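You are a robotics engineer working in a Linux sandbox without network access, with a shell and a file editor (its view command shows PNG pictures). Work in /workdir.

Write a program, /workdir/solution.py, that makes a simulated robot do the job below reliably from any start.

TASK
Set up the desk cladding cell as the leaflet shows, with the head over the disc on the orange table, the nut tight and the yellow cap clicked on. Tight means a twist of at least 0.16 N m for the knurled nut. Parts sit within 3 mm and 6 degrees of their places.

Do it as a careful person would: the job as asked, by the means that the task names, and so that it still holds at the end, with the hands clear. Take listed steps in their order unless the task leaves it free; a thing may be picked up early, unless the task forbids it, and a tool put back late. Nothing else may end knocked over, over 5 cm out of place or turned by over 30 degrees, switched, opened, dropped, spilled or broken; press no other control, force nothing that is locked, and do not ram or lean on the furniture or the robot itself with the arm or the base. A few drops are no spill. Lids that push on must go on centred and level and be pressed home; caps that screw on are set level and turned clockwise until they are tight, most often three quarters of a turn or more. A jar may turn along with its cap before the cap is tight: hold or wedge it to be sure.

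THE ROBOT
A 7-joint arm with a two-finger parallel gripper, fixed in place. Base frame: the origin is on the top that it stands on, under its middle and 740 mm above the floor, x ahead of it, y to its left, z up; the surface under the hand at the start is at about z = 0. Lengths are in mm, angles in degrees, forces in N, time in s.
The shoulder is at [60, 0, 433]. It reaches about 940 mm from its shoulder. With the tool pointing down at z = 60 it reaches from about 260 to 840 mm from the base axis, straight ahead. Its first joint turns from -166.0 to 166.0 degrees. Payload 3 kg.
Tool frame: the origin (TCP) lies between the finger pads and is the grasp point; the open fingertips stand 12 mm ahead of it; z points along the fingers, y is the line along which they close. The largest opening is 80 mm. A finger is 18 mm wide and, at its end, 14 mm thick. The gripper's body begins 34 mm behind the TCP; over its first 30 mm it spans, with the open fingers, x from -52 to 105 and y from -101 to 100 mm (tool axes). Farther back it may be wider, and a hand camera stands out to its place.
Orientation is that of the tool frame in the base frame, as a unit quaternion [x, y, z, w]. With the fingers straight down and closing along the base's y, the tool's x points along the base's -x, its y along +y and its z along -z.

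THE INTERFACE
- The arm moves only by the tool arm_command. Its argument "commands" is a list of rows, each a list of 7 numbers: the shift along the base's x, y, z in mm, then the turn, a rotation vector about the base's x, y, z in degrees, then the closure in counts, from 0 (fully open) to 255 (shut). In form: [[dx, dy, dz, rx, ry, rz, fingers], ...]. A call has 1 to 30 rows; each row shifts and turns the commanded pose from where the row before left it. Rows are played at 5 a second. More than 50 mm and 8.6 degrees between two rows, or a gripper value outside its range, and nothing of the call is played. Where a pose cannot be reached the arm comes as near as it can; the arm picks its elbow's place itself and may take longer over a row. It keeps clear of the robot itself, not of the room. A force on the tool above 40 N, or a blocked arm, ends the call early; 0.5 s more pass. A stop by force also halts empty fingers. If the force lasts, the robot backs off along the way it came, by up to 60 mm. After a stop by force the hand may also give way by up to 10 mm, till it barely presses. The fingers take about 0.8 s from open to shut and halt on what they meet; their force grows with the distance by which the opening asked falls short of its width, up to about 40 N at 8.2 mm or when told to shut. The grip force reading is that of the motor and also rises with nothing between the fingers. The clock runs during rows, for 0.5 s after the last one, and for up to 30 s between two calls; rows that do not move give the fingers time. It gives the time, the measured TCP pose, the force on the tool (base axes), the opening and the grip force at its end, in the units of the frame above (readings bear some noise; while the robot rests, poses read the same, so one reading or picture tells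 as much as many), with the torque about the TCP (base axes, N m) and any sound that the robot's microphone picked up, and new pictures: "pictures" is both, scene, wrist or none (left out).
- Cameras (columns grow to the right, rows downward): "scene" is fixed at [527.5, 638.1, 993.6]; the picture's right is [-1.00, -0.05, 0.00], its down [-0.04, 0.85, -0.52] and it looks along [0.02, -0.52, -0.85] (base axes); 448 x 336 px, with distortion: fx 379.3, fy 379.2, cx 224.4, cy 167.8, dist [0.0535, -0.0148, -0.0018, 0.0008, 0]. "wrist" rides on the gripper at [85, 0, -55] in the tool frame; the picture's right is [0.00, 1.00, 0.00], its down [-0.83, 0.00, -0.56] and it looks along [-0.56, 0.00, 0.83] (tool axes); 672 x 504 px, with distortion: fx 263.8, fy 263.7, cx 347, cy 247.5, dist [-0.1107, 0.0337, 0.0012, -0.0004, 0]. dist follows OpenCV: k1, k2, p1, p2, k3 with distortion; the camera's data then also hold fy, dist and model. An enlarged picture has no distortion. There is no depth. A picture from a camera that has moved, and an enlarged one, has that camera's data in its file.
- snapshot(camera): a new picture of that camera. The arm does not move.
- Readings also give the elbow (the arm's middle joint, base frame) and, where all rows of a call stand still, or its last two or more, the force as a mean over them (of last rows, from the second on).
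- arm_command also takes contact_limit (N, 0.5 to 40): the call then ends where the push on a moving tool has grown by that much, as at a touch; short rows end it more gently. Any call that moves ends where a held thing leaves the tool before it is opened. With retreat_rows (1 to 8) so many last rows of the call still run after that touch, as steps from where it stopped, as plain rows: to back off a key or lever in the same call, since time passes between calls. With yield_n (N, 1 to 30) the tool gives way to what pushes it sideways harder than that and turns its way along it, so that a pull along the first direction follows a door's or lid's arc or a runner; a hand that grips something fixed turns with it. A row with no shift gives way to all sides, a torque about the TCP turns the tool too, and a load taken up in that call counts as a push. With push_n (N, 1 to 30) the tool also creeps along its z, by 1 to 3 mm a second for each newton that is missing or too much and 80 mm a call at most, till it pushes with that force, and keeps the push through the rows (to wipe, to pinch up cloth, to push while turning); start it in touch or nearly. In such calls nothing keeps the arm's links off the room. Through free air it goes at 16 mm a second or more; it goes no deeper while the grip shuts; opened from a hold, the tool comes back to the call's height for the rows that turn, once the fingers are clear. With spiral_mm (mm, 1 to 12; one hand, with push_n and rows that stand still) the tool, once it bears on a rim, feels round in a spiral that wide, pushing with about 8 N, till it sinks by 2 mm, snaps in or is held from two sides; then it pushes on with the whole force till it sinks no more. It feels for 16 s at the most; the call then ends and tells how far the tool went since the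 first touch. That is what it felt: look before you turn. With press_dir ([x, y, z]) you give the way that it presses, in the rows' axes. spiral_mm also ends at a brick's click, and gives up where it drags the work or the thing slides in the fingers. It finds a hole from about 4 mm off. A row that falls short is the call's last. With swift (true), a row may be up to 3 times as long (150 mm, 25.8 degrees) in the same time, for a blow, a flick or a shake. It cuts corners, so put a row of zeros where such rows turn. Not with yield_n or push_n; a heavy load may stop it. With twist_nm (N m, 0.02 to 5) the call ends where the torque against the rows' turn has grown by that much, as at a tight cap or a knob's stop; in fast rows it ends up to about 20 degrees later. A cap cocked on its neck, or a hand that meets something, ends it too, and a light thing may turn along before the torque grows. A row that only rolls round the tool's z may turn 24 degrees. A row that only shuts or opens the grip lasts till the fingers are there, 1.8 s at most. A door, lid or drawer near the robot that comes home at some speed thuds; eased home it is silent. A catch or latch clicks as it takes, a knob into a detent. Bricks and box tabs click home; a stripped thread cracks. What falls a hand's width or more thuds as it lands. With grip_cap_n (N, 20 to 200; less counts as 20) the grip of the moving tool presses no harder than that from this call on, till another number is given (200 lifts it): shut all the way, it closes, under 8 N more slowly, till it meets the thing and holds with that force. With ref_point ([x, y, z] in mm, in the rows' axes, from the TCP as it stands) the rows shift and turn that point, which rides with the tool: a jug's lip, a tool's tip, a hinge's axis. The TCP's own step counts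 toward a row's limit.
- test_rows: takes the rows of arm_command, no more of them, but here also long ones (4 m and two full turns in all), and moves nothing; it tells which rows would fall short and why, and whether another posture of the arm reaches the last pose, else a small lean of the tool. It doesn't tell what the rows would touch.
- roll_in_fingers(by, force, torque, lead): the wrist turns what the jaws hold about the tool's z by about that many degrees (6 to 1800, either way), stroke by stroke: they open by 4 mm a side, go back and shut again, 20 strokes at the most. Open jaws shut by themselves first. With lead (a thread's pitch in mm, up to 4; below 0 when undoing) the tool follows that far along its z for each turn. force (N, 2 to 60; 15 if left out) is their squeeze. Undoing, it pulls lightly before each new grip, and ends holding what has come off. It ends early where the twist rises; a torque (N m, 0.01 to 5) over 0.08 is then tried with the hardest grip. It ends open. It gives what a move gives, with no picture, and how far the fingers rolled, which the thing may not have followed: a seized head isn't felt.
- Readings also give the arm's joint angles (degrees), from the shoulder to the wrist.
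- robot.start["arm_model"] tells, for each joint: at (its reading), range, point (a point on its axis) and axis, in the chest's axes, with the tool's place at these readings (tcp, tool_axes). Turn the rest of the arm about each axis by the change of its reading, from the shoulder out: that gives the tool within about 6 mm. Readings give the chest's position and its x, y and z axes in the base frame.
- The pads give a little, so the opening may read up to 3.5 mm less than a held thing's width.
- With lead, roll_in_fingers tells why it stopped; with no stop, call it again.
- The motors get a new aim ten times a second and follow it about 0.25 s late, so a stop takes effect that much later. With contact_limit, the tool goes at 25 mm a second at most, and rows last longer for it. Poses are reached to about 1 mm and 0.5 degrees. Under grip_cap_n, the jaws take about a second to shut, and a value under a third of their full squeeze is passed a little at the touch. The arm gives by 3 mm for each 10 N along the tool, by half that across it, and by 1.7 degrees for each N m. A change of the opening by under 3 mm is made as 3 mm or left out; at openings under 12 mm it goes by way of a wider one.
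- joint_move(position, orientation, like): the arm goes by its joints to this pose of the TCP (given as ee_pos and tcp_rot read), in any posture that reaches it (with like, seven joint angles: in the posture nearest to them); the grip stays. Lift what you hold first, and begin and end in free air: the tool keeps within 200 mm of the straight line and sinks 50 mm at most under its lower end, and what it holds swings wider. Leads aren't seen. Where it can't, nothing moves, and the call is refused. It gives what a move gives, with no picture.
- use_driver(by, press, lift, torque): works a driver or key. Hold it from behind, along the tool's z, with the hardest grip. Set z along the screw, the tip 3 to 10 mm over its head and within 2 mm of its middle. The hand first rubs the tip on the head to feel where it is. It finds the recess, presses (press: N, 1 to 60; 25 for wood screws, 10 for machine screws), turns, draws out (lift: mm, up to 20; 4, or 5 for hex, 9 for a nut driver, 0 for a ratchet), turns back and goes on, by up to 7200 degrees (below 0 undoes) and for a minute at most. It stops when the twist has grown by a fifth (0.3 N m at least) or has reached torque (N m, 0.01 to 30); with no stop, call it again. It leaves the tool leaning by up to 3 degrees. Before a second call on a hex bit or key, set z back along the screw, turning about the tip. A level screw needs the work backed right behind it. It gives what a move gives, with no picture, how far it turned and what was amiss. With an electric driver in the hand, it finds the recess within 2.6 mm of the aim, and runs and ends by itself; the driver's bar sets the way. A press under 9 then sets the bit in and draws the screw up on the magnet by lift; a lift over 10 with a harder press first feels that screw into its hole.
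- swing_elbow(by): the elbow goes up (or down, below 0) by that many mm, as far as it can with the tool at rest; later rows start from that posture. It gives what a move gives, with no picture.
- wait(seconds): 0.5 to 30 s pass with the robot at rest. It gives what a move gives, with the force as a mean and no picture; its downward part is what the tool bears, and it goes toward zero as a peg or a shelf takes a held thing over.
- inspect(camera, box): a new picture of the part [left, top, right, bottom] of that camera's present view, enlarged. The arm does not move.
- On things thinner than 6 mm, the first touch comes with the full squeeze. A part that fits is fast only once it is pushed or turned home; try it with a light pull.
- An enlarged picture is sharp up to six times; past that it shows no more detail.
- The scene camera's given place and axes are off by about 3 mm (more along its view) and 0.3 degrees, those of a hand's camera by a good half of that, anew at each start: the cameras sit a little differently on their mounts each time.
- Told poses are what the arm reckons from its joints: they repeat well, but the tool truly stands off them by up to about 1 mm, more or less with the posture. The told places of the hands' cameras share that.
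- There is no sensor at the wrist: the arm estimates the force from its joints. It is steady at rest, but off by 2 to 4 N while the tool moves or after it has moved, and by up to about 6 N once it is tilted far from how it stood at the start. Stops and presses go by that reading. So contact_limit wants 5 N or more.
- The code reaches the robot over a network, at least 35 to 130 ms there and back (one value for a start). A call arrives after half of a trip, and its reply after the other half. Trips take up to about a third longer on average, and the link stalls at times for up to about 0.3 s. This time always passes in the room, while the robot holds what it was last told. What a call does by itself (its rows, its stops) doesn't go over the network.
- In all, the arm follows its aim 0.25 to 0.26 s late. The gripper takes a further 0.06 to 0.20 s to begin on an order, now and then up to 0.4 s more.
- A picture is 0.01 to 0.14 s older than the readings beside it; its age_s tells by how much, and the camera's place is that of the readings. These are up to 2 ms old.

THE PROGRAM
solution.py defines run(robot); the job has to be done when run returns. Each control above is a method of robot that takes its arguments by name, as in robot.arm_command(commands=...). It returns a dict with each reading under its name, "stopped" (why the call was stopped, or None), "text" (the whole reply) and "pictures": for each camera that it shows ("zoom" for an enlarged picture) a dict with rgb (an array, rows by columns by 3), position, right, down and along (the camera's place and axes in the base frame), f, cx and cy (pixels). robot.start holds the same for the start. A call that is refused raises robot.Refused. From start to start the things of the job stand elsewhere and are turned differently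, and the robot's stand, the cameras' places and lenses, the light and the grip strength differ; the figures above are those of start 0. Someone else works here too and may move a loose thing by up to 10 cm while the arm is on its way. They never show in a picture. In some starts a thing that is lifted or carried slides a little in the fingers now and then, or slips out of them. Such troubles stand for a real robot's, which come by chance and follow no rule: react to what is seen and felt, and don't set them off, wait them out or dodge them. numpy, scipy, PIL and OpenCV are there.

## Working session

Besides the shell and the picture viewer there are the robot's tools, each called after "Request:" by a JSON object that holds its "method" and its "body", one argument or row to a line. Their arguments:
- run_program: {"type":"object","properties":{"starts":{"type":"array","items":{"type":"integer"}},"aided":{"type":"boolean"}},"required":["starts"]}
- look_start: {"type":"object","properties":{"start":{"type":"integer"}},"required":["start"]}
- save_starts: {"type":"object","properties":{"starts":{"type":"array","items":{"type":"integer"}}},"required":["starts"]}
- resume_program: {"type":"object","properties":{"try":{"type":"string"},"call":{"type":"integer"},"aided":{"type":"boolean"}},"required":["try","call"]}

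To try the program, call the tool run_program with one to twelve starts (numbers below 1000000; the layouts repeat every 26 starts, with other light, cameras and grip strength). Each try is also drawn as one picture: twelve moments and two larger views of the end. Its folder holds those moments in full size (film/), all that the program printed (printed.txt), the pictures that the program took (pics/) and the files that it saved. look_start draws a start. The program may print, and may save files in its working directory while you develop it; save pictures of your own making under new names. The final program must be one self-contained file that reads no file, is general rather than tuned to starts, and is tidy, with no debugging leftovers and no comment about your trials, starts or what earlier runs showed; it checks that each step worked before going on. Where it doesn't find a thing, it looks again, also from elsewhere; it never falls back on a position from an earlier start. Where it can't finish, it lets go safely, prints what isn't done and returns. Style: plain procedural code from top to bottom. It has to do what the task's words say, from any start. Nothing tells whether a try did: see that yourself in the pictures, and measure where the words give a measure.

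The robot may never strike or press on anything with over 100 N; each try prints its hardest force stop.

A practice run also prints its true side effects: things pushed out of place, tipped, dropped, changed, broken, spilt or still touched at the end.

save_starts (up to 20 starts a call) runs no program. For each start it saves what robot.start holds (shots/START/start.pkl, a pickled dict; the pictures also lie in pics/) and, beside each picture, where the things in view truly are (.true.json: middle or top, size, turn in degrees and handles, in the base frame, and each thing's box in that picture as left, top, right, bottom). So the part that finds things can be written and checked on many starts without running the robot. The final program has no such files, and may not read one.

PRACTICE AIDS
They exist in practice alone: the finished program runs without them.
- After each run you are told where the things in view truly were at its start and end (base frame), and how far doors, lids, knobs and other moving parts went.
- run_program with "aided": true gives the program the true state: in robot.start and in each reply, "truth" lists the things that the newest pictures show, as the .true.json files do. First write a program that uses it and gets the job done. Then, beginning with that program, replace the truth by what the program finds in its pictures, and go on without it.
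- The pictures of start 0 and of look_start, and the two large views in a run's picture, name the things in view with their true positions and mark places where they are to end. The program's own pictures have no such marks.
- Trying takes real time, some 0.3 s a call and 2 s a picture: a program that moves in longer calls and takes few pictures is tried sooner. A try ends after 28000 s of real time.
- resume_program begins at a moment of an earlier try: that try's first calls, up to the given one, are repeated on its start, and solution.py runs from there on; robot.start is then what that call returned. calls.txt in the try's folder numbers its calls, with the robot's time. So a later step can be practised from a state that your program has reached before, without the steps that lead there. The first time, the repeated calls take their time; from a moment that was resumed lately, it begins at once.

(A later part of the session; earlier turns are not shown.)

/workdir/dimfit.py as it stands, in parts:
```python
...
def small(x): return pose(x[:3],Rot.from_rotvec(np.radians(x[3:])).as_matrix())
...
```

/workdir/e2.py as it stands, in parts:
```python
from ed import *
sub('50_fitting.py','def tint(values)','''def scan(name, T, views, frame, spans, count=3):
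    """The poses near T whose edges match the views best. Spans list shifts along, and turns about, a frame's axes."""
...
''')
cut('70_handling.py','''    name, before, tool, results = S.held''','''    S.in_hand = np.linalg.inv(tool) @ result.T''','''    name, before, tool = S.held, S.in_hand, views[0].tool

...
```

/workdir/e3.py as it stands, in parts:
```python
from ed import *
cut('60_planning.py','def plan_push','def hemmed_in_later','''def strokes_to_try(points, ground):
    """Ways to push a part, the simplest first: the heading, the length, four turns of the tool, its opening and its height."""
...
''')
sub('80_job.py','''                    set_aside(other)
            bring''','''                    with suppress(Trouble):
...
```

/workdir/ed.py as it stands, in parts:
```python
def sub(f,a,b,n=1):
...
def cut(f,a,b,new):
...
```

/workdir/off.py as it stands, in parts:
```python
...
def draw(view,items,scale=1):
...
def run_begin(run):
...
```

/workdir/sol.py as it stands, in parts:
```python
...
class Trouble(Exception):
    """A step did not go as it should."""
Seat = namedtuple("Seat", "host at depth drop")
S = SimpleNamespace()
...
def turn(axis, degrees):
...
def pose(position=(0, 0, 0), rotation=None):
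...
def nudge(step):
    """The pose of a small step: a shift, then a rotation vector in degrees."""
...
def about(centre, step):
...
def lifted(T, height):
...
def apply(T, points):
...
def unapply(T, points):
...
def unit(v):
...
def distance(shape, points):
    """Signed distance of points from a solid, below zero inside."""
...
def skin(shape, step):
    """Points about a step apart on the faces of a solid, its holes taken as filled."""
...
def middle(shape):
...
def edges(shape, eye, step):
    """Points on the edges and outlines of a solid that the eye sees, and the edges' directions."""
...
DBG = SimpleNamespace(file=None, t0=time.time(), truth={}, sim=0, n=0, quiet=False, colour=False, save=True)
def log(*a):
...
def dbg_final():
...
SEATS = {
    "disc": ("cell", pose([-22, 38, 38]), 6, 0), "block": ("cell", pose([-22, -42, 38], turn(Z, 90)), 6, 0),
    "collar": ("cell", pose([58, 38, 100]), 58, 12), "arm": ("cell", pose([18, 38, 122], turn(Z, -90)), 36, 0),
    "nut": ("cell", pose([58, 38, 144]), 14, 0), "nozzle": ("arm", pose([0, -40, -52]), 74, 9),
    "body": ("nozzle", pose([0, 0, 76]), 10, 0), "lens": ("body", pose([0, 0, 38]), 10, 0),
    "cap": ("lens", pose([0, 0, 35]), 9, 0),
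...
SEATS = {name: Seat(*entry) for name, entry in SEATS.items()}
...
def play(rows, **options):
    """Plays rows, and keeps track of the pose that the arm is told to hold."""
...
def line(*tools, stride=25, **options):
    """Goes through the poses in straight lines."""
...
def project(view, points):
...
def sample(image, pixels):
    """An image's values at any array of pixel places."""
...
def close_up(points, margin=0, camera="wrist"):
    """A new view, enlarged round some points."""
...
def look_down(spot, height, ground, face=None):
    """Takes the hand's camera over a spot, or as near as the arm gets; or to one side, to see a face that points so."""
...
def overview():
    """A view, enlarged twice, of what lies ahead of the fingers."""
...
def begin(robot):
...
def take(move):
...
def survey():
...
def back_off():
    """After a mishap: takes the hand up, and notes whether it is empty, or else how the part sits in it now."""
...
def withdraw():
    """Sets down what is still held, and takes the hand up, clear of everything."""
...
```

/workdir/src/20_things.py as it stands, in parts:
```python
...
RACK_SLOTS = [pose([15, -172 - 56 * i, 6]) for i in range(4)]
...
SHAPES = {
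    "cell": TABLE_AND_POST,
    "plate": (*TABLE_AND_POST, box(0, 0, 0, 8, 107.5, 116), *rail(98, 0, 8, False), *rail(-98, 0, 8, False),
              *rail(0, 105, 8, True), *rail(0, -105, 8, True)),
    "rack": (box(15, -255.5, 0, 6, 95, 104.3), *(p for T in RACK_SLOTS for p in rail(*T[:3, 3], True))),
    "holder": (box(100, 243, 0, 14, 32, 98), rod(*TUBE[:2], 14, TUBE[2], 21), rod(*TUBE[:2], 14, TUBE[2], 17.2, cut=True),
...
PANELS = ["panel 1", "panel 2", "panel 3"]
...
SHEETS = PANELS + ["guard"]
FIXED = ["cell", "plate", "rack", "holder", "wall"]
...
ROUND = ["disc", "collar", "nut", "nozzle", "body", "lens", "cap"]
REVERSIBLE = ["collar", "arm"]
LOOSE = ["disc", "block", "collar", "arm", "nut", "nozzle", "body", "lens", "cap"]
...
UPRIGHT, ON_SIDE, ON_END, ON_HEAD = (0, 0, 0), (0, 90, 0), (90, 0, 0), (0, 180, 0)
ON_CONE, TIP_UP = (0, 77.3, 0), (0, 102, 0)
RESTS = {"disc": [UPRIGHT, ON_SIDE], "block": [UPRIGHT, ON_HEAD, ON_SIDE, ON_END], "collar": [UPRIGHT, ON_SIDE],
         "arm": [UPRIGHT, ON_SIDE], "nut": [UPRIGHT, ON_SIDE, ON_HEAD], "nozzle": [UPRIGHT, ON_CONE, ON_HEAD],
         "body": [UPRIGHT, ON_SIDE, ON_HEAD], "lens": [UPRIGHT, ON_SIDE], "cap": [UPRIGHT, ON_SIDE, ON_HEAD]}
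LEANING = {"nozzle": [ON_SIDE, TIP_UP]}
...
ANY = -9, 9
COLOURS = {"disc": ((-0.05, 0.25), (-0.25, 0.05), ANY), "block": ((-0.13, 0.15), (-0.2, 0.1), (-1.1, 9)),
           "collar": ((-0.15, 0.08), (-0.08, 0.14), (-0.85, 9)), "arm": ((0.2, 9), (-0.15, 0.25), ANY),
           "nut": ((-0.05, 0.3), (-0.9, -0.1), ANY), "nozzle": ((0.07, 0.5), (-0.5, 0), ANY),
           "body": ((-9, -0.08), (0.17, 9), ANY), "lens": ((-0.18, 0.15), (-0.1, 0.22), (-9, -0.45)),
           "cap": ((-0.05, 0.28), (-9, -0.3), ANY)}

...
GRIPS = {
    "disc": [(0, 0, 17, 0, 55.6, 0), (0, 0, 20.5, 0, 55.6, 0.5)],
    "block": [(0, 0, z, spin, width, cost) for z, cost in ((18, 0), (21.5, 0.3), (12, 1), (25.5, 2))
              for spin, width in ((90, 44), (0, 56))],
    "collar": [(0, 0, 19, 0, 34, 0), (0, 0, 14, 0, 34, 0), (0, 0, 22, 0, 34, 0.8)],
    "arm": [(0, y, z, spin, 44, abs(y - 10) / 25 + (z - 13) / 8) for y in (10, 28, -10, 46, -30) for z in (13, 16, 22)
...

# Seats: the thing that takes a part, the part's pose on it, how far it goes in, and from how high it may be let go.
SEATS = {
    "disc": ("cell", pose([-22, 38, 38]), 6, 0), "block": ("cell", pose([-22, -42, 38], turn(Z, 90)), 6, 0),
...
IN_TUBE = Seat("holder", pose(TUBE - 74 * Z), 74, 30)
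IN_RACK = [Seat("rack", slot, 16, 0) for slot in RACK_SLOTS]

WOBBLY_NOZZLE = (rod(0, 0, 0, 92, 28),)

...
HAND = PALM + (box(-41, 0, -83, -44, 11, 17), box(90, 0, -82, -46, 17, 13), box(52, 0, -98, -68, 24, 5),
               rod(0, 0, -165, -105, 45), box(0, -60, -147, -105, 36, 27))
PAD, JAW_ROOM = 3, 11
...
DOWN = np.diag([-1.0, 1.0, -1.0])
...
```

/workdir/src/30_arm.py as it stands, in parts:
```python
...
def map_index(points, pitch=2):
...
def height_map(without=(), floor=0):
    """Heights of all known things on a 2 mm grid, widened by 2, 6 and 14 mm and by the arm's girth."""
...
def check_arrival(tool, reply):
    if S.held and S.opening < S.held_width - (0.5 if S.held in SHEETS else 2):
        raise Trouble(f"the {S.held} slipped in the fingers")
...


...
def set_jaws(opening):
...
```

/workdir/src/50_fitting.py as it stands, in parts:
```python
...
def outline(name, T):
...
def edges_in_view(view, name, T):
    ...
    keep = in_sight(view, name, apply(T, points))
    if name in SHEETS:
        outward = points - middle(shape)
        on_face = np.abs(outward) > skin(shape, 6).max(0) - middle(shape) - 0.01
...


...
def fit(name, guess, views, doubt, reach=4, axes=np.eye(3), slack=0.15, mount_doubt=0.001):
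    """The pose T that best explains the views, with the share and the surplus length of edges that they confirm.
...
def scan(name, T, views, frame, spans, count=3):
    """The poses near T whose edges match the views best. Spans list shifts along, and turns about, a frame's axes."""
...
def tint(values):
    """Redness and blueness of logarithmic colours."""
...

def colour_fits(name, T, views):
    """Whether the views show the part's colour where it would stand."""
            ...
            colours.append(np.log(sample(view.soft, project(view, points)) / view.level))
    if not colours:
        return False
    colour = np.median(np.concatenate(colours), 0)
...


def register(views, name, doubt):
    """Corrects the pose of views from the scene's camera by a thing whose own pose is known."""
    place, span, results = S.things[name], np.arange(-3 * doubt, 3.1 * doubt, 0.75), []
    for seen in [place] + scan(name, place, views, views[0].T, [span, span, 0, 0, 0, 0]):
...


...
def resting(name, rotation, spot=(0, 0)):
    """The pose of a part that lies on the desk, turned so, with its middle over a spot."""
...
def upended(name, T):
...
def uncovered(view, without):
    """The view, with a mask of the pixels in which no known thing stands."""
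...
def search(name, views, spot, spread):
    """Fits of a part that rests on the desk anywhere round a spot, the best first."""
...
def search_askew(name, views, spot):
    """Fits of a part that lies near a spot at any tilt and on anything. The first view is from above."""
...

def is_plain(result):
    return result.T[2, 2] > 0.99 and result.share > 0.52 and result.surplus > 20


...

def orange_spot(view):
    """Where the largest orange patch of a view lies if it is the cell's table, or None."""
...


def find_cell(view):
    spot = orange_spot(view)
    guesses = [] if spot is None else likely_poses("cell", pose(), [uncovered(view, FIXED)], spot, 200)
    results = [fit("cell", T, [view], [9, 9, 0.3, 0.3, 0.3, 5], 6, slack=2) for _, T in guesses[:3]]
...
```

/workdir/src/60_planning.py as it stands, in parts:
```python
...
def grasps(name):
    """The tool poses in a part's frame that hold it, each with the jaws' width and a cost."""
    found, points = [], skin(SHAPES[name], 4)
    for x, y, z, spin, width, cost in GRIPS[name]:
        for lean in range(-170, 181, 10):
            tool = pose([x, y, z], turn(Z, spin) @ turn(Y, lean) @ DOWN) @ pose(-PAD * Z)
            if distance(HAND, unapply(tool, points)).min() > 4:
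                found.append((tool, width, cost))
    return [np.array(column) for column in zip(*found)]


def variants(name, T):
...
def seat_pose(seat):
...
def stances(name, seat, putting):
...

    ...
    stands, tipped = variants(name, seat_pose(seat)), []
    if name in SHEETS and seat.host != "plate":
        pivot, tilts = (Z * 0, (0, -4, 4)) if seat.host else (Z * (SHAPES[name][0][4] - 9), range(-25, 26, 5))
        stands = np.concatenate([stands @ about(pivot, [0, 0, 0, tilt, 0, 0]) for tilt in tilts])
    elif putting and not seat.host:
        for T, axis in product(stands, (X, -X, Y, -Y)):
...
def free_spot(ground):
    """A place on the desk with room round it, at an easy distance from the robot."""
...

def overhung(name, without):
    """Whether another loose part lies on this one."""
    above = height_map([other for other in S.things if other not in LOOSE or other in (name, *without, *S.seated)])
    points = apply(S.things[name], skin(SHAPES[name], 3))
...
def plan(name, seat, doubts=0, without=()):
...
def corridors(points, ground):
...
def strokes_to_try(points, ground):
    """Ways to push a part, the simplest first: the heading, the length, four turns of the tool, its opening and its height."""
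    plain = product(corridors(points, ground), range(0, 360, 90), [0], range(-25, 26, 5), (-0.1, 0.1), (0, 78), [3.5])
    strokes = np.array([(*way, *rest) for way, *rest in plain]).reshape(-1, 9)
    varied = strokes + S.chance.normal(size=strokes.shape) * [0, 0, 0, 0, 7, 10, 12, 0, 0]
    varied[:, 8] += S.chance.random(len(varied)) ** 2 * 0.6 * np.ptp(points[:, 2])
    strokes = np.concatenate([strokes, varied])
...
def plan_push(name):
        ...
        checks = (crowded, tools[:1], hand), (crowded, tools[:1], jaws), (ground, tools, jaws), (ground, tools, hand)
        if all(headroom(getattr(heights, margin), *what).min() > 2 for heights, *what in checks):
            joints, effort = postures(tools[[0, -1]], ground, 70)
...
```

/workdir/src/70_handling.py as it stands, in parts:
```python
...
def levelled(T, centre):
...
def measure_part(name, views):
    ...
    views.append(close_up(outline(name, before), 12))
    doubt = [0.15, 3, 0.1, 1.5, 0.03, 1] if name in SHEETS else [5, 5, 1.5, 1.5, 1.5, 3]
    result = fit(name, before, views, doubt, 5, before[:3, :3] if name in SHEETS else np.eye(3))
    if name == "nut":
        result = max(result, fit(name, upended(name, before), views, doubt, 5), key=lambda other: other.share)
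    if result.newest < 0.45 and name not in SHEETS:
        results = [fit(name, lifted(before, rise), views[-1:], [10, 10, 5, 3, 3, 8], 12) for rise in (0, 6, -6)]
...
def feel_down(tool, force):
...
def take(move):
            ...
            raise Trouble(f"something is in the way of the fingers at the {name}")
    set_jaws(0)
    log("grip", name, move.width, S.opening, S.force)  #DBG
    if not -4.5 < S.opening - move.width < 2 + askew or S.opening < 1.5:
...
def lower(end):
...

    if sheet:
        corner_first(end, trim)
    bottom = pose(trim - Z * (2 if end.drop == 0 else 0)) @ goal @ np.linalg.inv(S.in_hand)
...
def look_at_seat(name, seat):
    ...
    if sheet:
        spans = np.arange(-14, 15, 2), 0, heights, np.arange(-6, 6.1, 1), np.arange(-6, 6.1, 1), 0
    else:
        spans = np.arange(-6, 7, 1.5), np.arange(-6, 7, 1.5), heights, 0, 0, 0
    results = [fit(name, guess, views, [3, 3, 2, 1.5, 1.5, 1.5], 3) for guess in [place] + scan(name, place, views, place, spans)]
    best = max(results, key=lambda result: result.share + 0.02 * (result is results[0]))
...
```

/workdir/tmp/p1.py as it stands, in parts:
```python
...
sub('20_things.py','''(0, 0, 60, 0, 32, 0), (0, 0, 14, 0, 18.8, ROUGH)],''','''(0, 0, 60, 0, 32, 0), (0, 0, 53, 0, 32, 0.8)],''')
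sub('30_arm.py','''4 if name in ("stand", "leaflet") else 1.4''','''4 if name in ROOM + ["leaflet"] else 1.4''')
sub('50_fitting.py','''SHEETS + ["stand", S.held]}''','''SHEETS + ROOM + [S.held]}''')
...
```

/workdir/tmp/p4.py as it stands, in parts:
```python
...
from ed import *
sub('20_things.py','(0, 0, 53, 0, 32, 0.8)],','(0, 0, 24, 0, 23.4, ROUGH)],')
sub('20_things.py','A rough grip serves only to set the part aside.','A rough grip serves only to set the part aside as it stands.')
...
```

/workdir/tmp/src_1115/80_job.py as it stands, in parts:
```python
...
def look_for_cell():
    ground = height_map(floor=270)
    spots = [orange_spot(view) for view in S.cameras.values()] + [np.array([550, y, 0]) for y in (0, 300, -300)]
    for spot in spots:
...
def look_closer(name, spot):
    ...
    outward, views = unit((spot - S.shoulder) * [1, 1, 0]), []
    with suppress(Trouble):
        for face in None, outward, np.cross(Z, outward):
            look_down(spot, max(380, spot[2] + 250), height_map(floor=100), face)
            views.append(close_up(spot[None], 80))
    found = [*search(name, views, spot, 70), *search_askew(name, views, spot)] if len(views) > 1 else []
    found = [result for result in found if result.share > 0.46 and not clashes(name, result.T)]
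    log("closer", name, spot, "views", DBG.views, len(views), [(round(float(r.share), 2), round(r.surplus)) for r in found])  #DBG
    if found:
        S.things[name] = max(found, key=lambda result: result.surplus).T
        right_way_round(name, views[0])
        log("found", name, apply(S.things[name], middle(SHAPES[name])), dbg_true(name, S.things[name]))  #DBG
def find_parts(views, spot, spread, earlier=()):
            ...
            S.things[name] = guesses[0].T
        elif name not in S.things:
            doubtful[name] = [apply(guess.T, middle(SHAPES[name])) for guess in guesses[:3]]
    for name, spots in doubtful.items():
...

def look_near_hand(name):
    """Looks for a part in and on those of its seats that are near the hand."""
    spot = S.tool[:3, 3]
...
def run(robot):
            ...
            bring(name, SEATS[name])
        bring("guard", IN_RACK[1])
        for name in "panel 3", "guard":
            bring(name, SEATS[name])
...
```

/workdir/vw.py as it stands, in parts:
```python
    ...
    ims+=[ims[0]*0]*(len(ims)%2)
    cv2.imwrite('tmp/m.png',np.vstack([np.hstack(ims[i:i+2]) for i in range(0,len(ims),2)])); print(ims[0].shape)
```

```bash
cd /workdir && cat > tmp/e1.py <<'E'
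from ed import *
f='20_things.py'
sub(f,'REVERSIBLE = ["collar", "arm"]','REVERSIBLE = ["collar", "arm", "guard"]')
sub(f,'''"cap": [UPRIGHT, ON_SIDE, ON_HEAD]}''','''"cap": [UPRIGHT, ON_SIDE, ON_HEAD],
         "guard": [ON_END]}''')
sub(f,'''           "cap": ((-0.05, 0.28), (-9, -0.3), ANY)}''','''           "cap": ((-0.05, 0.28), (-9, -0.3), ANY), "guard": ((0.03, 0.5), (-9, -0.42), ANY),
           "cell": ((0.4, 9), (-9, -0.1), ANY)}''')
sub(f,'''
# Seats: the thing''','''# Where along its length the fingertips may take a guard that has fallen flat, by its long edges.
EDGE_GRIPS = {"guard": (0, 25, 50, 72)}

# Seats: the thing''')
sub(f,'''IN_RACK = [Seat("rack", slot, 16, 0) for slot in RACK_SLOTS]
''','''IN_RACK = [Seat("rack", slot, 16, 0) for slot in RACK_SLOTS]
ON_END_IN_RACK = [Seat("rack", slot @ pose([x - 26, 0, 85], turn(Y, 90)), 16, 0) for slot in RACK_SLOTS for x in (-50, 50)]
''')
f='50_fitting.py'
sub(f,'''def colour_fits(name, T, views):''','''def has_colour(name, values):
    """Which of some logarithmic colours are a thing's."""
    measures = *tint(values), values.mean(-1)
    return np.all([(low <= value) & (value <= high) for value, (low, high) in zip(measures, COLOURS[name])], 0)


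def colour_fits(name, T, views):''')
cut(f,'''    if not colours:
        return False''','''

def register(''','''    return bool(colours) and has_colour(name, np.median(np.concatenate(colours), 0))
''')
sub(f,'''def is_plain(result):''','''def search_guard(views, spot):
    """A fit of the guard in any pose near a spot. Random poses are bred to cover its colour in all the views."""
    face = np.array(list(product(range(-80, 81, 10), [0], range(-22, 23, 11))), np.float32)
    votes = [np.pad(has_colour("guard", np.log(view.soft))[1:-1, 1:-1] - np.float32(0.35), 1) for view in views]
    steps = S.chance.normal([*spot, 0, 0, 0], [30, 30, 30, 90, 90, 90], (6000, 6))
    for scale in np.geomspace(20, 0.4, 30):
        turns, score = turn(steps[:, 3:], 1).astype(np.float32), 0
        points = face @ turns.transpose(0, 2, 1) + steps[:, None, :3]
        for view, vote in zip(views, votes):
            ray = view.T[:3, 3] - steps[:, :3]
            area = (np.abs((unit(ray) * turns[:, :, 1]).sum(1)) + 0.07) / (ray ** 2).sum(1)
            score = score + area * sample(vote, project(view, points)).mean((1, 2))
        best = steps[score.argsort()[-60:]]
        steps = np.concatenate([best, S.chance.normal(np.repeat(best, 20, 0), scale)])
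    result = fit("guard", nudge(best[-1]) @ pose(-middle(SHAPES["guard"])), views, [3] * 6, 4, slack=0.4)
    log("   cand guard", best[-1, :3], apply(result.T, middle(SHAPES["guard"])), "normal", result.T[:3, 1], round(result.share, 2), round(result.surplus))  #DBG
    result.T = upended("guard", result.T) if result.T[2, 2] < 0 else result.T
    return result


def is_plain(result):''')
cut(f,'def orange_spot(view):','''

def find_cell''','''def patch_of(name, view, height, least_area):
    """Where the largest patch of a thing's colour lies if it is at that height, or None if it is too small."""
    coloured = has_colour(name, np.log(view.soft)) & (True if view.mask is None else view.mask > 0)
    count, _, stats, centres = cv2.connectedComponentsWithStats(coloured.astype(np.uint8))
    if count < 2:
        return None
    largest = 1 + stats[1:, cv2.CC_STAT_AREA].argmax()
    ray = view.T[:3, :3] @ [*((centres[largest] - view.centre) / view.f), 1]
    depth = (height - view.T[2, 3]) / min(ray[2], -0.1)
    log("patch", name, view.T[:3, 3] + ray * depth, stats[largest, cv2.CC_STAT_AREA] * (depth / view.f) ** 2)  #DBG
    return view.T[:3, 3] + ray * depth if stats[largest, cv2.CC_STAT_AREA] * (depth / view.f) ** 2 > least_area else None
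''')
sub(f,'spot = orange_spot(view)','spot = patch_of("cell", view, 44, 2500)')
f='60_planning.py'
cut(f,'''    found, points = [], skin(SHAPES[name], 4)''','''    return [np.array(column) for column in zip(*found)]''','''    found, points = [], skin(SHAPES[name], 4)
    for lean in range(-170, 181, 10):
        R = turn(Y, lean) @ DOWN
        pads = [(pose([x, y, z], turn(Z, spin) @ R), width, cost) for x, y, z, spin, width, cost in GRIPS[name]]
        stand_off = np.sign(R[2, 2]) * (9 * np.abs(R[2]).sum() + 0.4)
        pads += [(pose([x, stand_off, 26], turn(X, 90) @ R), 52, 1 + x / 70) for x in EDGE_GRIPS.get(name, ())]
        found += [(tool, width, cost) for pad, width, cost in pads for tool in [pad @ pose(-PAD * Z)]
                  if distance(HAND, unapply(tool, points)).min() > 4]
''')
sub(f,'''    if name in SHEETS and seat.host != "plate":''','''    if name in SHEETS and seat.host != "plate" and stands[0, 2, 2] > 0.85:''')
sub(f,'''    elif putting and not seat.host:''','''    elif putting and not seat.host and name in LOOSE:''')
cut(f,'''    if name in SHEETS:
        return [seat for seat in IN_RACK''','''

def overhung''','''    slots = [seat for seat in IN_RACK * (name in SHEETS) + ON_END_IN_RACK * (name == "guard")
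             if ground.tight[map_index(seat_pose(seat)[:3, 3])] < 40]
    spot = free_spot(ground)
    rests = [ON_CONE, TIP_UP] if name == "nozzle" else [rest for rest in RESTS.get(name, []) if rest != ON_HEAD]
    turns = [turn(Z, yaw) @ turn(rest, 1) for rest in rests
             for yaw in range(0, 1 if name in ROUND and rest == UPRIGHT else 360, 45)]
    return slots + [IN_TUBE] * (name == "nozzle") + [Seat(None, resting(name, rotation, spot), 0, 0) for rotation in turns]
''')
sub(f,'''    plain = product(corridors(points, ground), range(0, 360, 90), [0], range(-25, 26, 5), (-0.1, 0.1), (0, 78), [3.5])
''','''    height = np.ptp(points[:, 2])
    plain = product(corridors(points, ground), range(0, 360, 90), [0], range(-25, 26, 5), (-0.1, 0.1), (0, 78),
                    [min(3.5, 0.35 * height)])
''')
sub(f,'** 2 * 0.6 * np.ptp(points[:, 2])','** 2 * 0.6 * height')
sub(f,'*what).min() > 2 for','*what).min() > 0.6 * min(tip, 3.3) for')
f='70_handling.py'
sub(f,'''    doubt = [0.15, 3, 0.1, 1.5, 0.03, 1] if name in SHEETS else [5, 5, 1.5, 1.5, 1.5, 3]
    result = fit(name, before, views, doubt, 5, before[:3, :3] if name in SHEETS else np.eye(3))''','''    edge_on = name in SHEETS and abs(before[2, 1]) < 0.3
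    doubt = [0.15, 3, 0.1, 1.5, 0.03, 1] if edge_on else [5, 5, 1.5, 1.5, 1.5, 3]
    result = fit(name, before, views, doubt, 5, before[:3, :3] if edge_on else np.eye(3))''')
sub(f,'if result.newest < 0.45 and name not in SHEETS:','if result.newest < 0.45 and not edge_on:')
sub(f,'''    set_jaws(0)
    log("grip"''','''    if name in SHEETS and move.width > 10:
        feel_down(tool(-6), 7)
    set_jaws(0)
    log("grip"''')
sub(f,'''    if sheet:
        corner_first(end, trim)''','''    if sheet and end.seat.at[2, 2] > 0.9:
        corner_first(end, trim)''')
sub(f,'''        spans = np.arange(-14, 15, 2), 0, heights, np.arange(-6, 6.1, 1), np.arange(-6, 6.1, 1), 0
    else:
        spans = np.arange(-6, 7, 1.5), np.arange(-6, 7, 1.5), heights, 0, 0, 0
    results = [fit(name, guess, views, [3, 3, 2, 1.5, 1.5, 1.5], 3) for guess in [place] + scan(name, place, views, place, spans)]''','''        spans = np.arange(-14, 15, 2), 0, heights, np.arange(-8, 8.1, 1), np.arange(-6, 6.1, 1), 0
    else:
        spans = np.arange(-6, 7, 1.5), np.arange(-6, 7, 1.5), heights, 0, 0, 0
    foot = levelled(place, apply(place, middle(SHAPES[name])))
    foot[2, 3] = outline(name, place)[:, 2].min()
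    results = [fit(name, guess, views, [3, 3, 2, 1.5, 1.5, 1.5], 3) for guess in [place] + scan(name, place, views, foot, spans)]''')
sub(f,'''    if name in SHEETS:
        look_at_seat(name, seat)''','''    if name in SHEETS and seat.host:
        look_at_seat(name, seat)''')
f='30_arm.py'
sub(f,'(0.5 if S.held in SHEETS else 2)','(0.5 if S.held_width < 6 else 2)')
f='80_job.py'
sub(f,'orange_spot(view) for view','patch_of("cell", view, 44, 2500) for view')
cut(f,'''            views.append(close_up(spot[None], 80))''','''    found = [result for result in found if result.share''','''            views.append(close_up(spot[None], 130 if name == "guard" else 80))
    if len(views) < 2:
        return
    if name == "guard":
        found = [search_guard(views, spot) for _ in range(4)]
    else:
        found = [*search(name, views, spot, 70), *search_askew(name, views, spot)]
''')
sub(f,'''        S.things[name] = max(found, key=lambda result: result.surplus).T
''','''        best = max(found, key=lambda result: result.surplus).T
        S.things[name] = lifted(best, max(0, -outline(name, best)[:, 2].min()))
''')
cut(f,'''    look_near_hand(name)
    if name in LOOSE''','''    if name not in S.things:
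        raise Trouble(f"the {name} is nowhere''','''    spots = apply(S.things["cell"], list(product((-220, 0, 220), range(-440, 700, 220), [0])))
    spots = sorted(spots, key=lambda spot: np.linalg.norm(spot - S.tool[:3, 3]))
    look_near_hand(name)
    if name in LOOSE and name not in S.things:
        find_parts(list(repeat_tour()), apply(S.things["cell"], DESK_MIDDLE), DESK_SPREAD, S.tour)
    for spot in spots:
        if name not in PANELS and name not in S.things and abs(np.linalg.norm((spot - S.shoulder)[:2]) - 530) < 330:
            with suppress(Trouble):
                look_down(spot, 450, height_map(floor=100))
                if name in LOOSE:
                    find_parts([overview()], spot, 220)
                elif (gold := patch_of(name, uncovered(overview(), FIXED + SHEETS), 25, 1200)) is not None:
                    look_closer(name, gold)
''')
sub(f,'''        bring("guard", IN_RACK[1])
''','''        with suppress(Trouble):
            bring("guard", IN_RACK[1])
        if S.held:
            raise Trouble("the guard can't be put down")
''')
E
PYTHONPATH=. python3 tmp/e1.py && python3 build.py && cat > t52.py <<'E'
from vw import *
run='029_start46'; run_begin(run)
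views=[load_view(run,k) for k in (107,109,111)]; S.things.pop('guard',None)
print(patch_of('guard',uncovered(views[0],FIXED+SHEETS),25,1200))
t=time.time(); rs=[search_guard(views,np.array([10,-270,25.])) for _ in range(4)]; print(time.time()-t)
S.things['guard']=max(rs,key=lambda r:r.surplus).T
cv2.imwrite('tmp/m.png',np.hstack([cv2.resize(draw(v,{'guard':S.things['guard']}),(560,420)) for v in views]))
print(unapply(S.things['cell'],apply(S.things['guard'],middle(SHAPES['guard']))))
t=time.time(); print(plan('guard',IN_RACK[1]),time.time()-t); t=time.time(); s=plan_push('guard'); print(time.time()-t)
for d in 40,70:
  if s:
    T=S.things['guard']; S.things['guard']=pose(d*unit((s[1]-s[0])[:3,3]))@T
    for n in range(4):
        t=time.time(); m=plan('guard',IN_RACK[1]); print(d,time.time()-t)
        if not m or m.target.seat is IN_RACK[1]: break
        S.things['guard']=seat_pose(m.target.seat)@m.target.stance
    S.things['guard']=T
E
python3 t52.py | cut -c1-230
```

```text
[0s 0r] patch guard [  -0.99 -272.03   25.  ] 8680.63
[  -0.99 -272.03   25.  ]
[0s 1r]    cand guard [  -3.28 -279.91   29.73] [  -2.13 -280.26   24.84] normal [-0.28  0.    0.96] 0.55 49
[0s 1r]    cand guard [  -3.33 -279.35   29.38] [  -1.66 -279.93   22.71] normal [-0.28  0.01  0.96] 0.66 100
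[0s 2r]    cand guard [  -3.28 -279.06   29.23] [  -1.5  -279.89   22.24] normal [-0.3   0.01  0.95] 0.67 106
[0s 2r]    cand guard [  -3.4  -279.43   29.53] [  -1.63 -279.93   22.58] normal [-0.29  0.01  0.96] 0.67 102
2.282731056213379
[  20.45 -252.4    22.27]
None 6.616877317428589
[0s 10r] push guard [  39.64 -176.5    37.04] [  48.88 -282.1    37.04] tight [275.   100.     0.    -2.19  25.73   7.77  78.     4.04] [1.81 0.01]
0.587263822555542
[0s 17r] plan guard to rack stopover cost 18.97 6.19 2.03 grip [ 72.   -13.08  26.  ] leans [52, 40] askew [-18, 0] drop 0.0
40 7.031561613082886
[0s 23r] plan guard to rack final cost 4.72 3.24 1.08 grip [-10.   0.  34.] leans [60, 30] askew [0, 0] drop 0.0
40 5.945041179656982
[0s 29r] plan guard to rack stopover cost 18.9 6.99 1.47 grip [ 50.   -12.69  26.  ] leans [61, 30] askew [-18, 0] drop 0.0
70 6.36780571937561
[0s 36r] plan guard to rack final cost 4.72 3.24 1.08 grip [-10.   0.  34.] leans [60, 30] askew [0, 0] drop 0.0
70 6.578049421310425
```

```bash
cd /workdir && cat > tmp/e1.py <<'E'
from ed import *
f='50_fitting.py'
sub(f,'''    result = fit("guard", nudge(best[-1]) @ pose(-middle(SHAPES["guard"])), views, [3] * 6, 4, slack=0.4)
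''','''    result = fit("guard", nudge(best[-1]) @ pose(-middle(SHAPES["guard"])), views, [6] * 6, 6, slack=0.4)
    result = fit("guard", result.T, views, [6] * 6, 3, slack=0.4)
''')
E
PYTHONPATH=. python3 tmp/e1.py; cat > tmp/drops4.py <<'E'


def run(robot):
    begin(robot)
    rng = np.random.default_rng(int(abs(robot.start["ee_pos"][1]) * 10))
    try:
        survey()
        for name in PANELS[:2]:
            bring(name, SEATS[name])
        second = rng.random() < 0.4
        if second:
            bring("guard", IN_RACK[1]); bring("panel 3", SEATS["panel 3"])
        take(plan("guard", SEATS["guard"] if second else IN_RACK[1]))
        cell = S.things["cell"]
        goal = cell[:3, :3] @ ([rng.uniform(-120, 0), rng.uniform(-10, 10), rng.uniform(20, 100)] if second else [rng.uniform(-20, 20), rng.uniform(-70, -10), rng.uniform(0, 30)])
        with suppress(Trouble):
            line(lifted(S.aim, goal[2]), about(S.aim[:3, 3] + goal, [0, 0, 0, *rng.normal(0, 4, 3)]) @ pose(goal) @ S.aim, contact_limit=8)
        log("DROP", second, goal)
        set_jaws(30); play([np.zeros(6)] * 3); set_jaws(0); back_off()
        if not second:
            with suppress(Trouble):
                bring("guard", IN_RACK[1])
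        for name in "panel 3", "guard":
            bring(name, SEATS[name])
    except Trouble as trouble:
        print("Gave up:", trouble)
    withdraw()
    dbg_final()
E
python3 build.py tmp/drops4.py
```

```text
(no output)
```

Request:
{"method": "run_program", "body": {
  "starts": [0,1,2,4,6,20],
  "aided": true
}}

```text
start 0: the program ran to its end; ended at 571 s after 324 calls; force stops 2, the hardest at 40 N; side effects: none; picture: runs/031_start0/film.png
truly, at the start (base frame, mm): workpiece disc middle [571.0, 160.0, 9.0], turned 64.0 degrees; small die block middle [788.0, 310.0, 12.0], turned 57.0 degrees; height collar middle [670.0, -109.0, 11.0], turned 56.0 degrees; head arm middle [667.0, 284.0, 11.0], turned 40.0 degrees; powder nozzle middle [588.0, -25.0, 43.0], turned -173.0 degrees; head body middle [483.0, 335.0, 24.0], turned 131.0 degrees; lens barrel middle [663.0, 83.0, 26.0], turned -135.0 degrees; green screen panel middle [277.0, -182.0, 69.0], turned -45.0 degrees; green screen panel middle [238.0, -222.0, 69.0], turned -45.0 degrees; green screen panel middle [317.0, -143.0, 69.0], turned -45.0 degrees; gold spatter guard middle [356.0, -103.0, 32.0], turned -45.0 degrees; knurled nut middle [580.0, 247.0, 8.0], turned -36.0 degrees; yellow dust cap middle [367.0, 295.0, 8.0], turned 176.0 degrees
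truly, at the end (base frame, mm): workpiece disc middle [571.0, 160.0, 9.0], turned 64.0 degrees; small die block middle [788.0, 310.0, 12.0], turned 57.0 degrees; height collar middle [670.0, -109.0, 11.0], turned 56.0 degrees; head arm middle [667.0, 284.0, 11.0], turned 40.0 degrees; powder nozzle middle [588.0, -25.0, 43.0], turned -173.0 degrees; head body middle [483.0, 335.0, 24.0], turned 131.0 degrees; lens barrel middle [663.0, 83.0, 26.0], turned -135.0 degrees; green screen panel middle [536.0, -41.0, 71.0], turned -135.0 degrees; green screen panel middle [392.0, -45.0, 71.0], turned -45.0 degrees; green screen panel middle [542.0, 102.0, 71.0], turned -45.0 degrees; gold spatter guard middle [398.0, 98.0, 34.0], turned -135.0 degrees; knurled nut middle [580.0, 247.0, 8.0], turned -36.0 degrees; yellow dust cap middle [367.0, 295.0, 8.0], turned 176.0 degrees

start 1: the program ran to its end; ended at 426 s after 259 calls; force stops 0; side effects: none; picture: runs/031_start1/film.png
truly, at the start (base frame, mm): workpiece disc middle [106.0, 526.0, 9.0], turned 58.0 degrees; small die block middle [166.0, 404.0, 12.0], turned -18.0 degrees; height collar middle [271.0, 735.0, 11.0], turned -81.0 degrees; head arm middle [259.0, 460.0, 11.0], turned -162.0 degrees; powder nozzle middle [462.0, 307.0, 43.0], turned 43.0 degrees; head body middle [476.0, 436.0, 24.0], turned -37.0 degrees; lens barrel middle [380.0, 694.0, 22.0], turned -90.0 degrees; green screen panel middle [325.0, -33.0, 69.0], turned 0.0 degrees; green screen panel middle [325.0, -89.0, 69.0], turned 0.0 degrees; green screen panel middle [325.0, 23.0, 69.0], turned 0.0 degrees; gold spatter guard middle [325.0, 79.0, 32.0], turned 0.0 degrees; knurled nut middle [339.0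, 474.0, 8.0], turned 155.0 degrees; yellow dust cap middle [305.0, 619.0, 8.0], turned -91.0 degrees; leaflet middle [625.0, 579.0, 133.0], turned -92.0 degrees
truly, at the end (base frame, mm): workpiece disc middle [106.0, 526.0, 9.0], turned 58.0 degrees; small die block middle [166.0, 404.0, 12.0], turned -18.0 degrees; height collar middle [271.0, 735.0, 11.0], turned -81.0 degrees; head arm middle [259.0, 460.0, 11.0], turned -162.0 degrees; powder nozzle middle [462.0, 307.0, 43.0], turned 43.0 degrees; head body middle [476.0, 436.0, 24.0], turned -37.0 degrees; lens barrel middle [380.0, 694.0, 22.0], turned -90.0 degrees; green screen panel middle [408.0, 251.0, 71.0], turned -90.0 degrees; green screen panel middle [311.0, 145.0, 71.0], turned 0.0 degrees; green screen panel middle [309.0, 355.0, 71.0], turned 0.0 degrees; gold spatter guard middle [212.0, 249.0, 34.0], turned 90.0 degrees; knurled nut middle [339.0, 474.0, 8.0], turned 155.0 degrees; yellow dust cap middle [305.0, 619.0, 8.0], turned -91.0 degrees

start 2: the program ran to its end; ended at 564 s after 322 calls; force stops 0; side effects: none; picture: runs/031_start2/film.png
truly, at the start (base frame, mm): workpiece disc middle [402.0, -166.0, 9.0], turned -6.0 degrees; small die block middle [574.0, -287.0, 12.0], turned 97.0 degrees; height collar middle [693.0, -389.0, 11.0], turned -151.0 degrees; head arm middle [692.0, -130.0, 11.0], turned 156.0 degrees; powder nozzle middle [498.0, -250.0, 43.0], turned 4.0 degrees; head body middle [565.0, -487.0, 24.0], turned -104.0 degrees; lens barrel middle [437.0, -319.0, 22.0], turned -7.0 degrees; green screen panel middle [-33.0, -325.0, 69.0], turned -90.0 degrees; green screen panel middle [-89.0, -325.0, 69.0], turned -90.0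 degrees; green screen panel middle [23.0, -325.0, 69.0], turned -90.0 degrees; gold spatter guard middle [79.0, -325.0, 32.0], turned -90.0 degrees; knurled nut middle [648.0, -251.0, 8.0], turned 144.0 degrees; yellow dust cap middle [550.0, -158.0, 8.0], turned 143.0 degrees
truly, at the end (base frame, mm): workpiece disc middle [402.0, -166.0, 9.0], turned -6.0 degrees; small die block middle [574.0, -287.0, 12.0], turned 97.0 degrees; height collar middle [693.0, -389.0, 11.0], turned -151.0 degrees; head arm middle [692.0, -130.0, 11.0], turned 156.0 degrees; powder nozzle middle [498.0, -250.0, 43.0], turned 4.0 degrees; head body middle [565.0, -487.0, 24.0], turned -104.0 degrees; lens barrel middle [437.0, -319.0, 22.0], turned -7.0 degrees; green screen panel middle [249.0, -408.0, 71.0], turned 0.0 degrees; green screen panel middle [145.0, -311.0, 71.0], turned -90.0 degrees; green screen panel middle [355.0, -310.0, 71.0], turned -90.0 degrees; gold spatter guard middle [251.0, -212.0, 34.0], turned 0.0 degrees; knurled nut middle [648.0, -251.0, 8.0], turned 144.0 degrees; yellow dust cap middle [550.0, -158.0, 8.0], turned 143.0 degrees

start 4: the program ran to its end; ended at 945 s after 496 calls; force stops 0; side effects: none; picture: runs/031_start4/film.png
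truly, at the start (base frame, mm): workpiece disc middle [305.0, 498.0, 9.0], turned 34.0 degrees; small die block middle [477.0, 367.0, 12.0], turned 119.0 degrees; height collar middle [125.0, 364.0, 11.0], turned 143.0 degrees; head arm middle [282.0, 659.0, 11.0], turned 4.0 degrees; powder nozzle middle [359.0, 629.0, 13.0], turned -149.0 degrees; head body middle [38.0, 522.0, 24.0], turned -136.0 degrees; lens barrel middle [192.0, 567.0, 22.0], turned 162.0 degrees; green screen panel middle [325.0, 67.0, 69.0], turned 0.0 degrees; green screen panel middle [325.0, 11.0, 69.0], turned 0.0 degrees; green screen panel middle [325.0, 123.0, 69.0], turned 0.0 degrees; gold spatter guard middle [325.0, 179.0, 32.0], turned 0.0 degrees; knurled nut middle [471.0, 550.0, 8.0], turned -153.0 degrees; yellow dust cap middle [137.0, 635.0, 8.0], turned 147.0 degrees
truly, at the end (base frame, mm): workpiece disc middle [305.0, 498.0, 9.0], turned 34.0 degrees; small die block middle [477.0, 367.0, 12.0], turned 119.0 degrees; height collar middle [125.0, 364.0, 11.0], turned 143.0 degrees; head arm middle [282.0, 659.0, 11.0], turned 4.0 degrees; powder nozzle middle [359.0, 629.0, 13.0], turned -149.0 degrees; head body middle [38.0, 522.0, 24.0], turned -136.0 degrees; lens barrel middle [192.0, 567.0, 22.0], turned 162.0 degrees; green screen panel middle [406.0, 351.0, 71.0], turned -90.0 degrees; green screen panel middle [326.0, 175.0, 31.0], turned 0.0 degrees; green screen panel middle [311.0, 455.0, 71.0], turned 0.0 degrees; gold spatter guard middle [326.0, 121.0, 32.0], turned 0.0 degrees; knurled nut middle [471.0, 550.0, 8.0], turned -153.0 degrees; yellow dust cap middle [137.0, 635.0, 8.0], turned 147.0 degrees
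Gave up: the panel 3 could not be put in its place

start 6: the program ran to its end; ended at 657 s after 327 calls; force stops 0; side effects: none; picture: runs/031_start6/film.png
truly, at the start (base frame, mm): workpiece disc middle [670.0, 390.0, 9.0], turned -69.0 degrees; small die block middle [747.0, 307.0, 12.0], turned -121.0 degrees; height collar middle [330.0, 83.0, 11.0], turned -53.0 degrees; head arm middle [664.0, -21.0, 11.0], turned 144.0 degrees; powder nozzle middle [537.0, 261.0, 43.0], turned 109.0 degrees; head body middle [554.0, -137.0, 24.0], turned -102.0 degrees; lens barrel middle [620.0, 155.0, 22.0], turned 166.0 degrees; green screen panel middle [313.0, -147.0, 69.0], turned -45.0 degrees; green screen panel middle [273.0, -187.0, 69.0], turned -45.0 degrees; green screen panel middle [352.0, -107.0, 69.0], turned -45.0 degrees; gold spatter guard middle [392.0, -68.0, 32.0], turned -45.0 degrees; knurled nut middle [572.0, 194.0, 8.0], turned 10.0 degrees; yellow dust cap middle [713.0, 249.0, 8.0], turned -38.0 degrees
truly, at the end (base frame, mm): workpiece disc middle [670.0, 390.0, 9.0], turned -69.0 degrees; small die block middle [747.0, 307.0, 12.0], turned -121.0 degrees; height collar middle [330.0, 83.0, 11.0], turned -53.0 degrees; head arm middle [664.0, -21.0, 11.0], turned 144.0 degrees; powder nozzle middle [537.0, 261.0, 43.0], turned 109.0 degrees; head body middle [554.0, -137.0, 24.0], turned -102.0 degrees; lens barrel middle [620.0, 155.0, 22.0], turned 166.0 degrees; green screen panel middle [572.0, -5.0, 71.0], turned -135.0 degrees; green screen panel middle [428.0, -11.0, 71.0], turned -45.0 degrees; green screen panel middle [576.0, 139.0, 71.0], turned -45.0 degrees; gold spatter guard middle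 [288.0, -9.0, 16.0], turned -47.0 degrees; knurled nut middle [572.0, 194.0, 8.0], turned 10.0 degrees; yellow dust cap middle [713.0, 249.0, 8.0], turned -38.0 degrees
Gave up: the guard could not be put in its place

start 20: the program ran to its end; ended at 504 s after 298 calls; force stops 0; side effects: none; picture: runs/031_start20/film.png
truly, at the start (base frame, mm): workpiece disc middle [391.0, -40.0, 9.0], turned 134.0 degrees; small die block middle [198.0, -455.0, 12.0], turned 147.0 degrees; height collar middle [633.0, -161.0, 11.0], turned -67.0 degrees; head arm middle [720.0, -344.0, 11.0], turned 112.0 degrees; powder nozzle middle [615.0, -436.0, 43.0], turned 55.0 degrees; head body middle [324.0, -389.0, 24.0], turned 130.0 degrees; lens barrel middle [415.0, -189.0, 22.0], turned 162.0 degrees; green screen panel middle [-33.0, -275.0, 69.0], turned -90.0 degrees; green screen panel middle [-89.0, -275.0, 69.0], turned -90.0 degrees; green screen panel middle [23.0, -275.0, 69.0], turned -90.0 degrees; gold spatter guard middle [79.0, -275.0, 32.0], turned -90.0 degrees; knurled nut middle [566.0, -232.0, 8.0], turned -11.0 degrees; yellow dust cap middle [482.0, -143.0, 8.0], turned -117.0 degrees
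truly, at the end (base frame, mm): workpiece disc middle [391.0, -40.0, 9.0], turned 134.0 degrees; small die block middle [198.0, -455.0, 12.0], turned 147.0 degrees; height collar middle [633.0, -161.0, 11.0], turned -67.0 degrees; head arm middle [720.0, -344.0, 11.0], turned 112.0 degrees; powder nozzle middle [615.0, -436.0, 43.0], turned 55.0 degrees; head body middle [324.0, -389.0, 24.0], turned 130.0 degrees; lens barrel middle [415.0, -189.0, 22.0], turned 162.0 degrees; green screen panel middle [250.0, -358.0, 71.0], turned 180.0 degrees; green screen panel middle [145.0, -261.0, 71.0], turned -90.0 degrees; green screen panel middle [355.0, -259.0, 71.0], turned -90.0 degrees; gold spatter guard middle [251.0, -162.0, 34.0], turned 0.0 degrees; knurled nut middle [566.0, -232.0, 8.0], turned -11.0 degrees; yellow dust cap middle [482.0, -143.0, 8.0], turned -117.0 degrees
```

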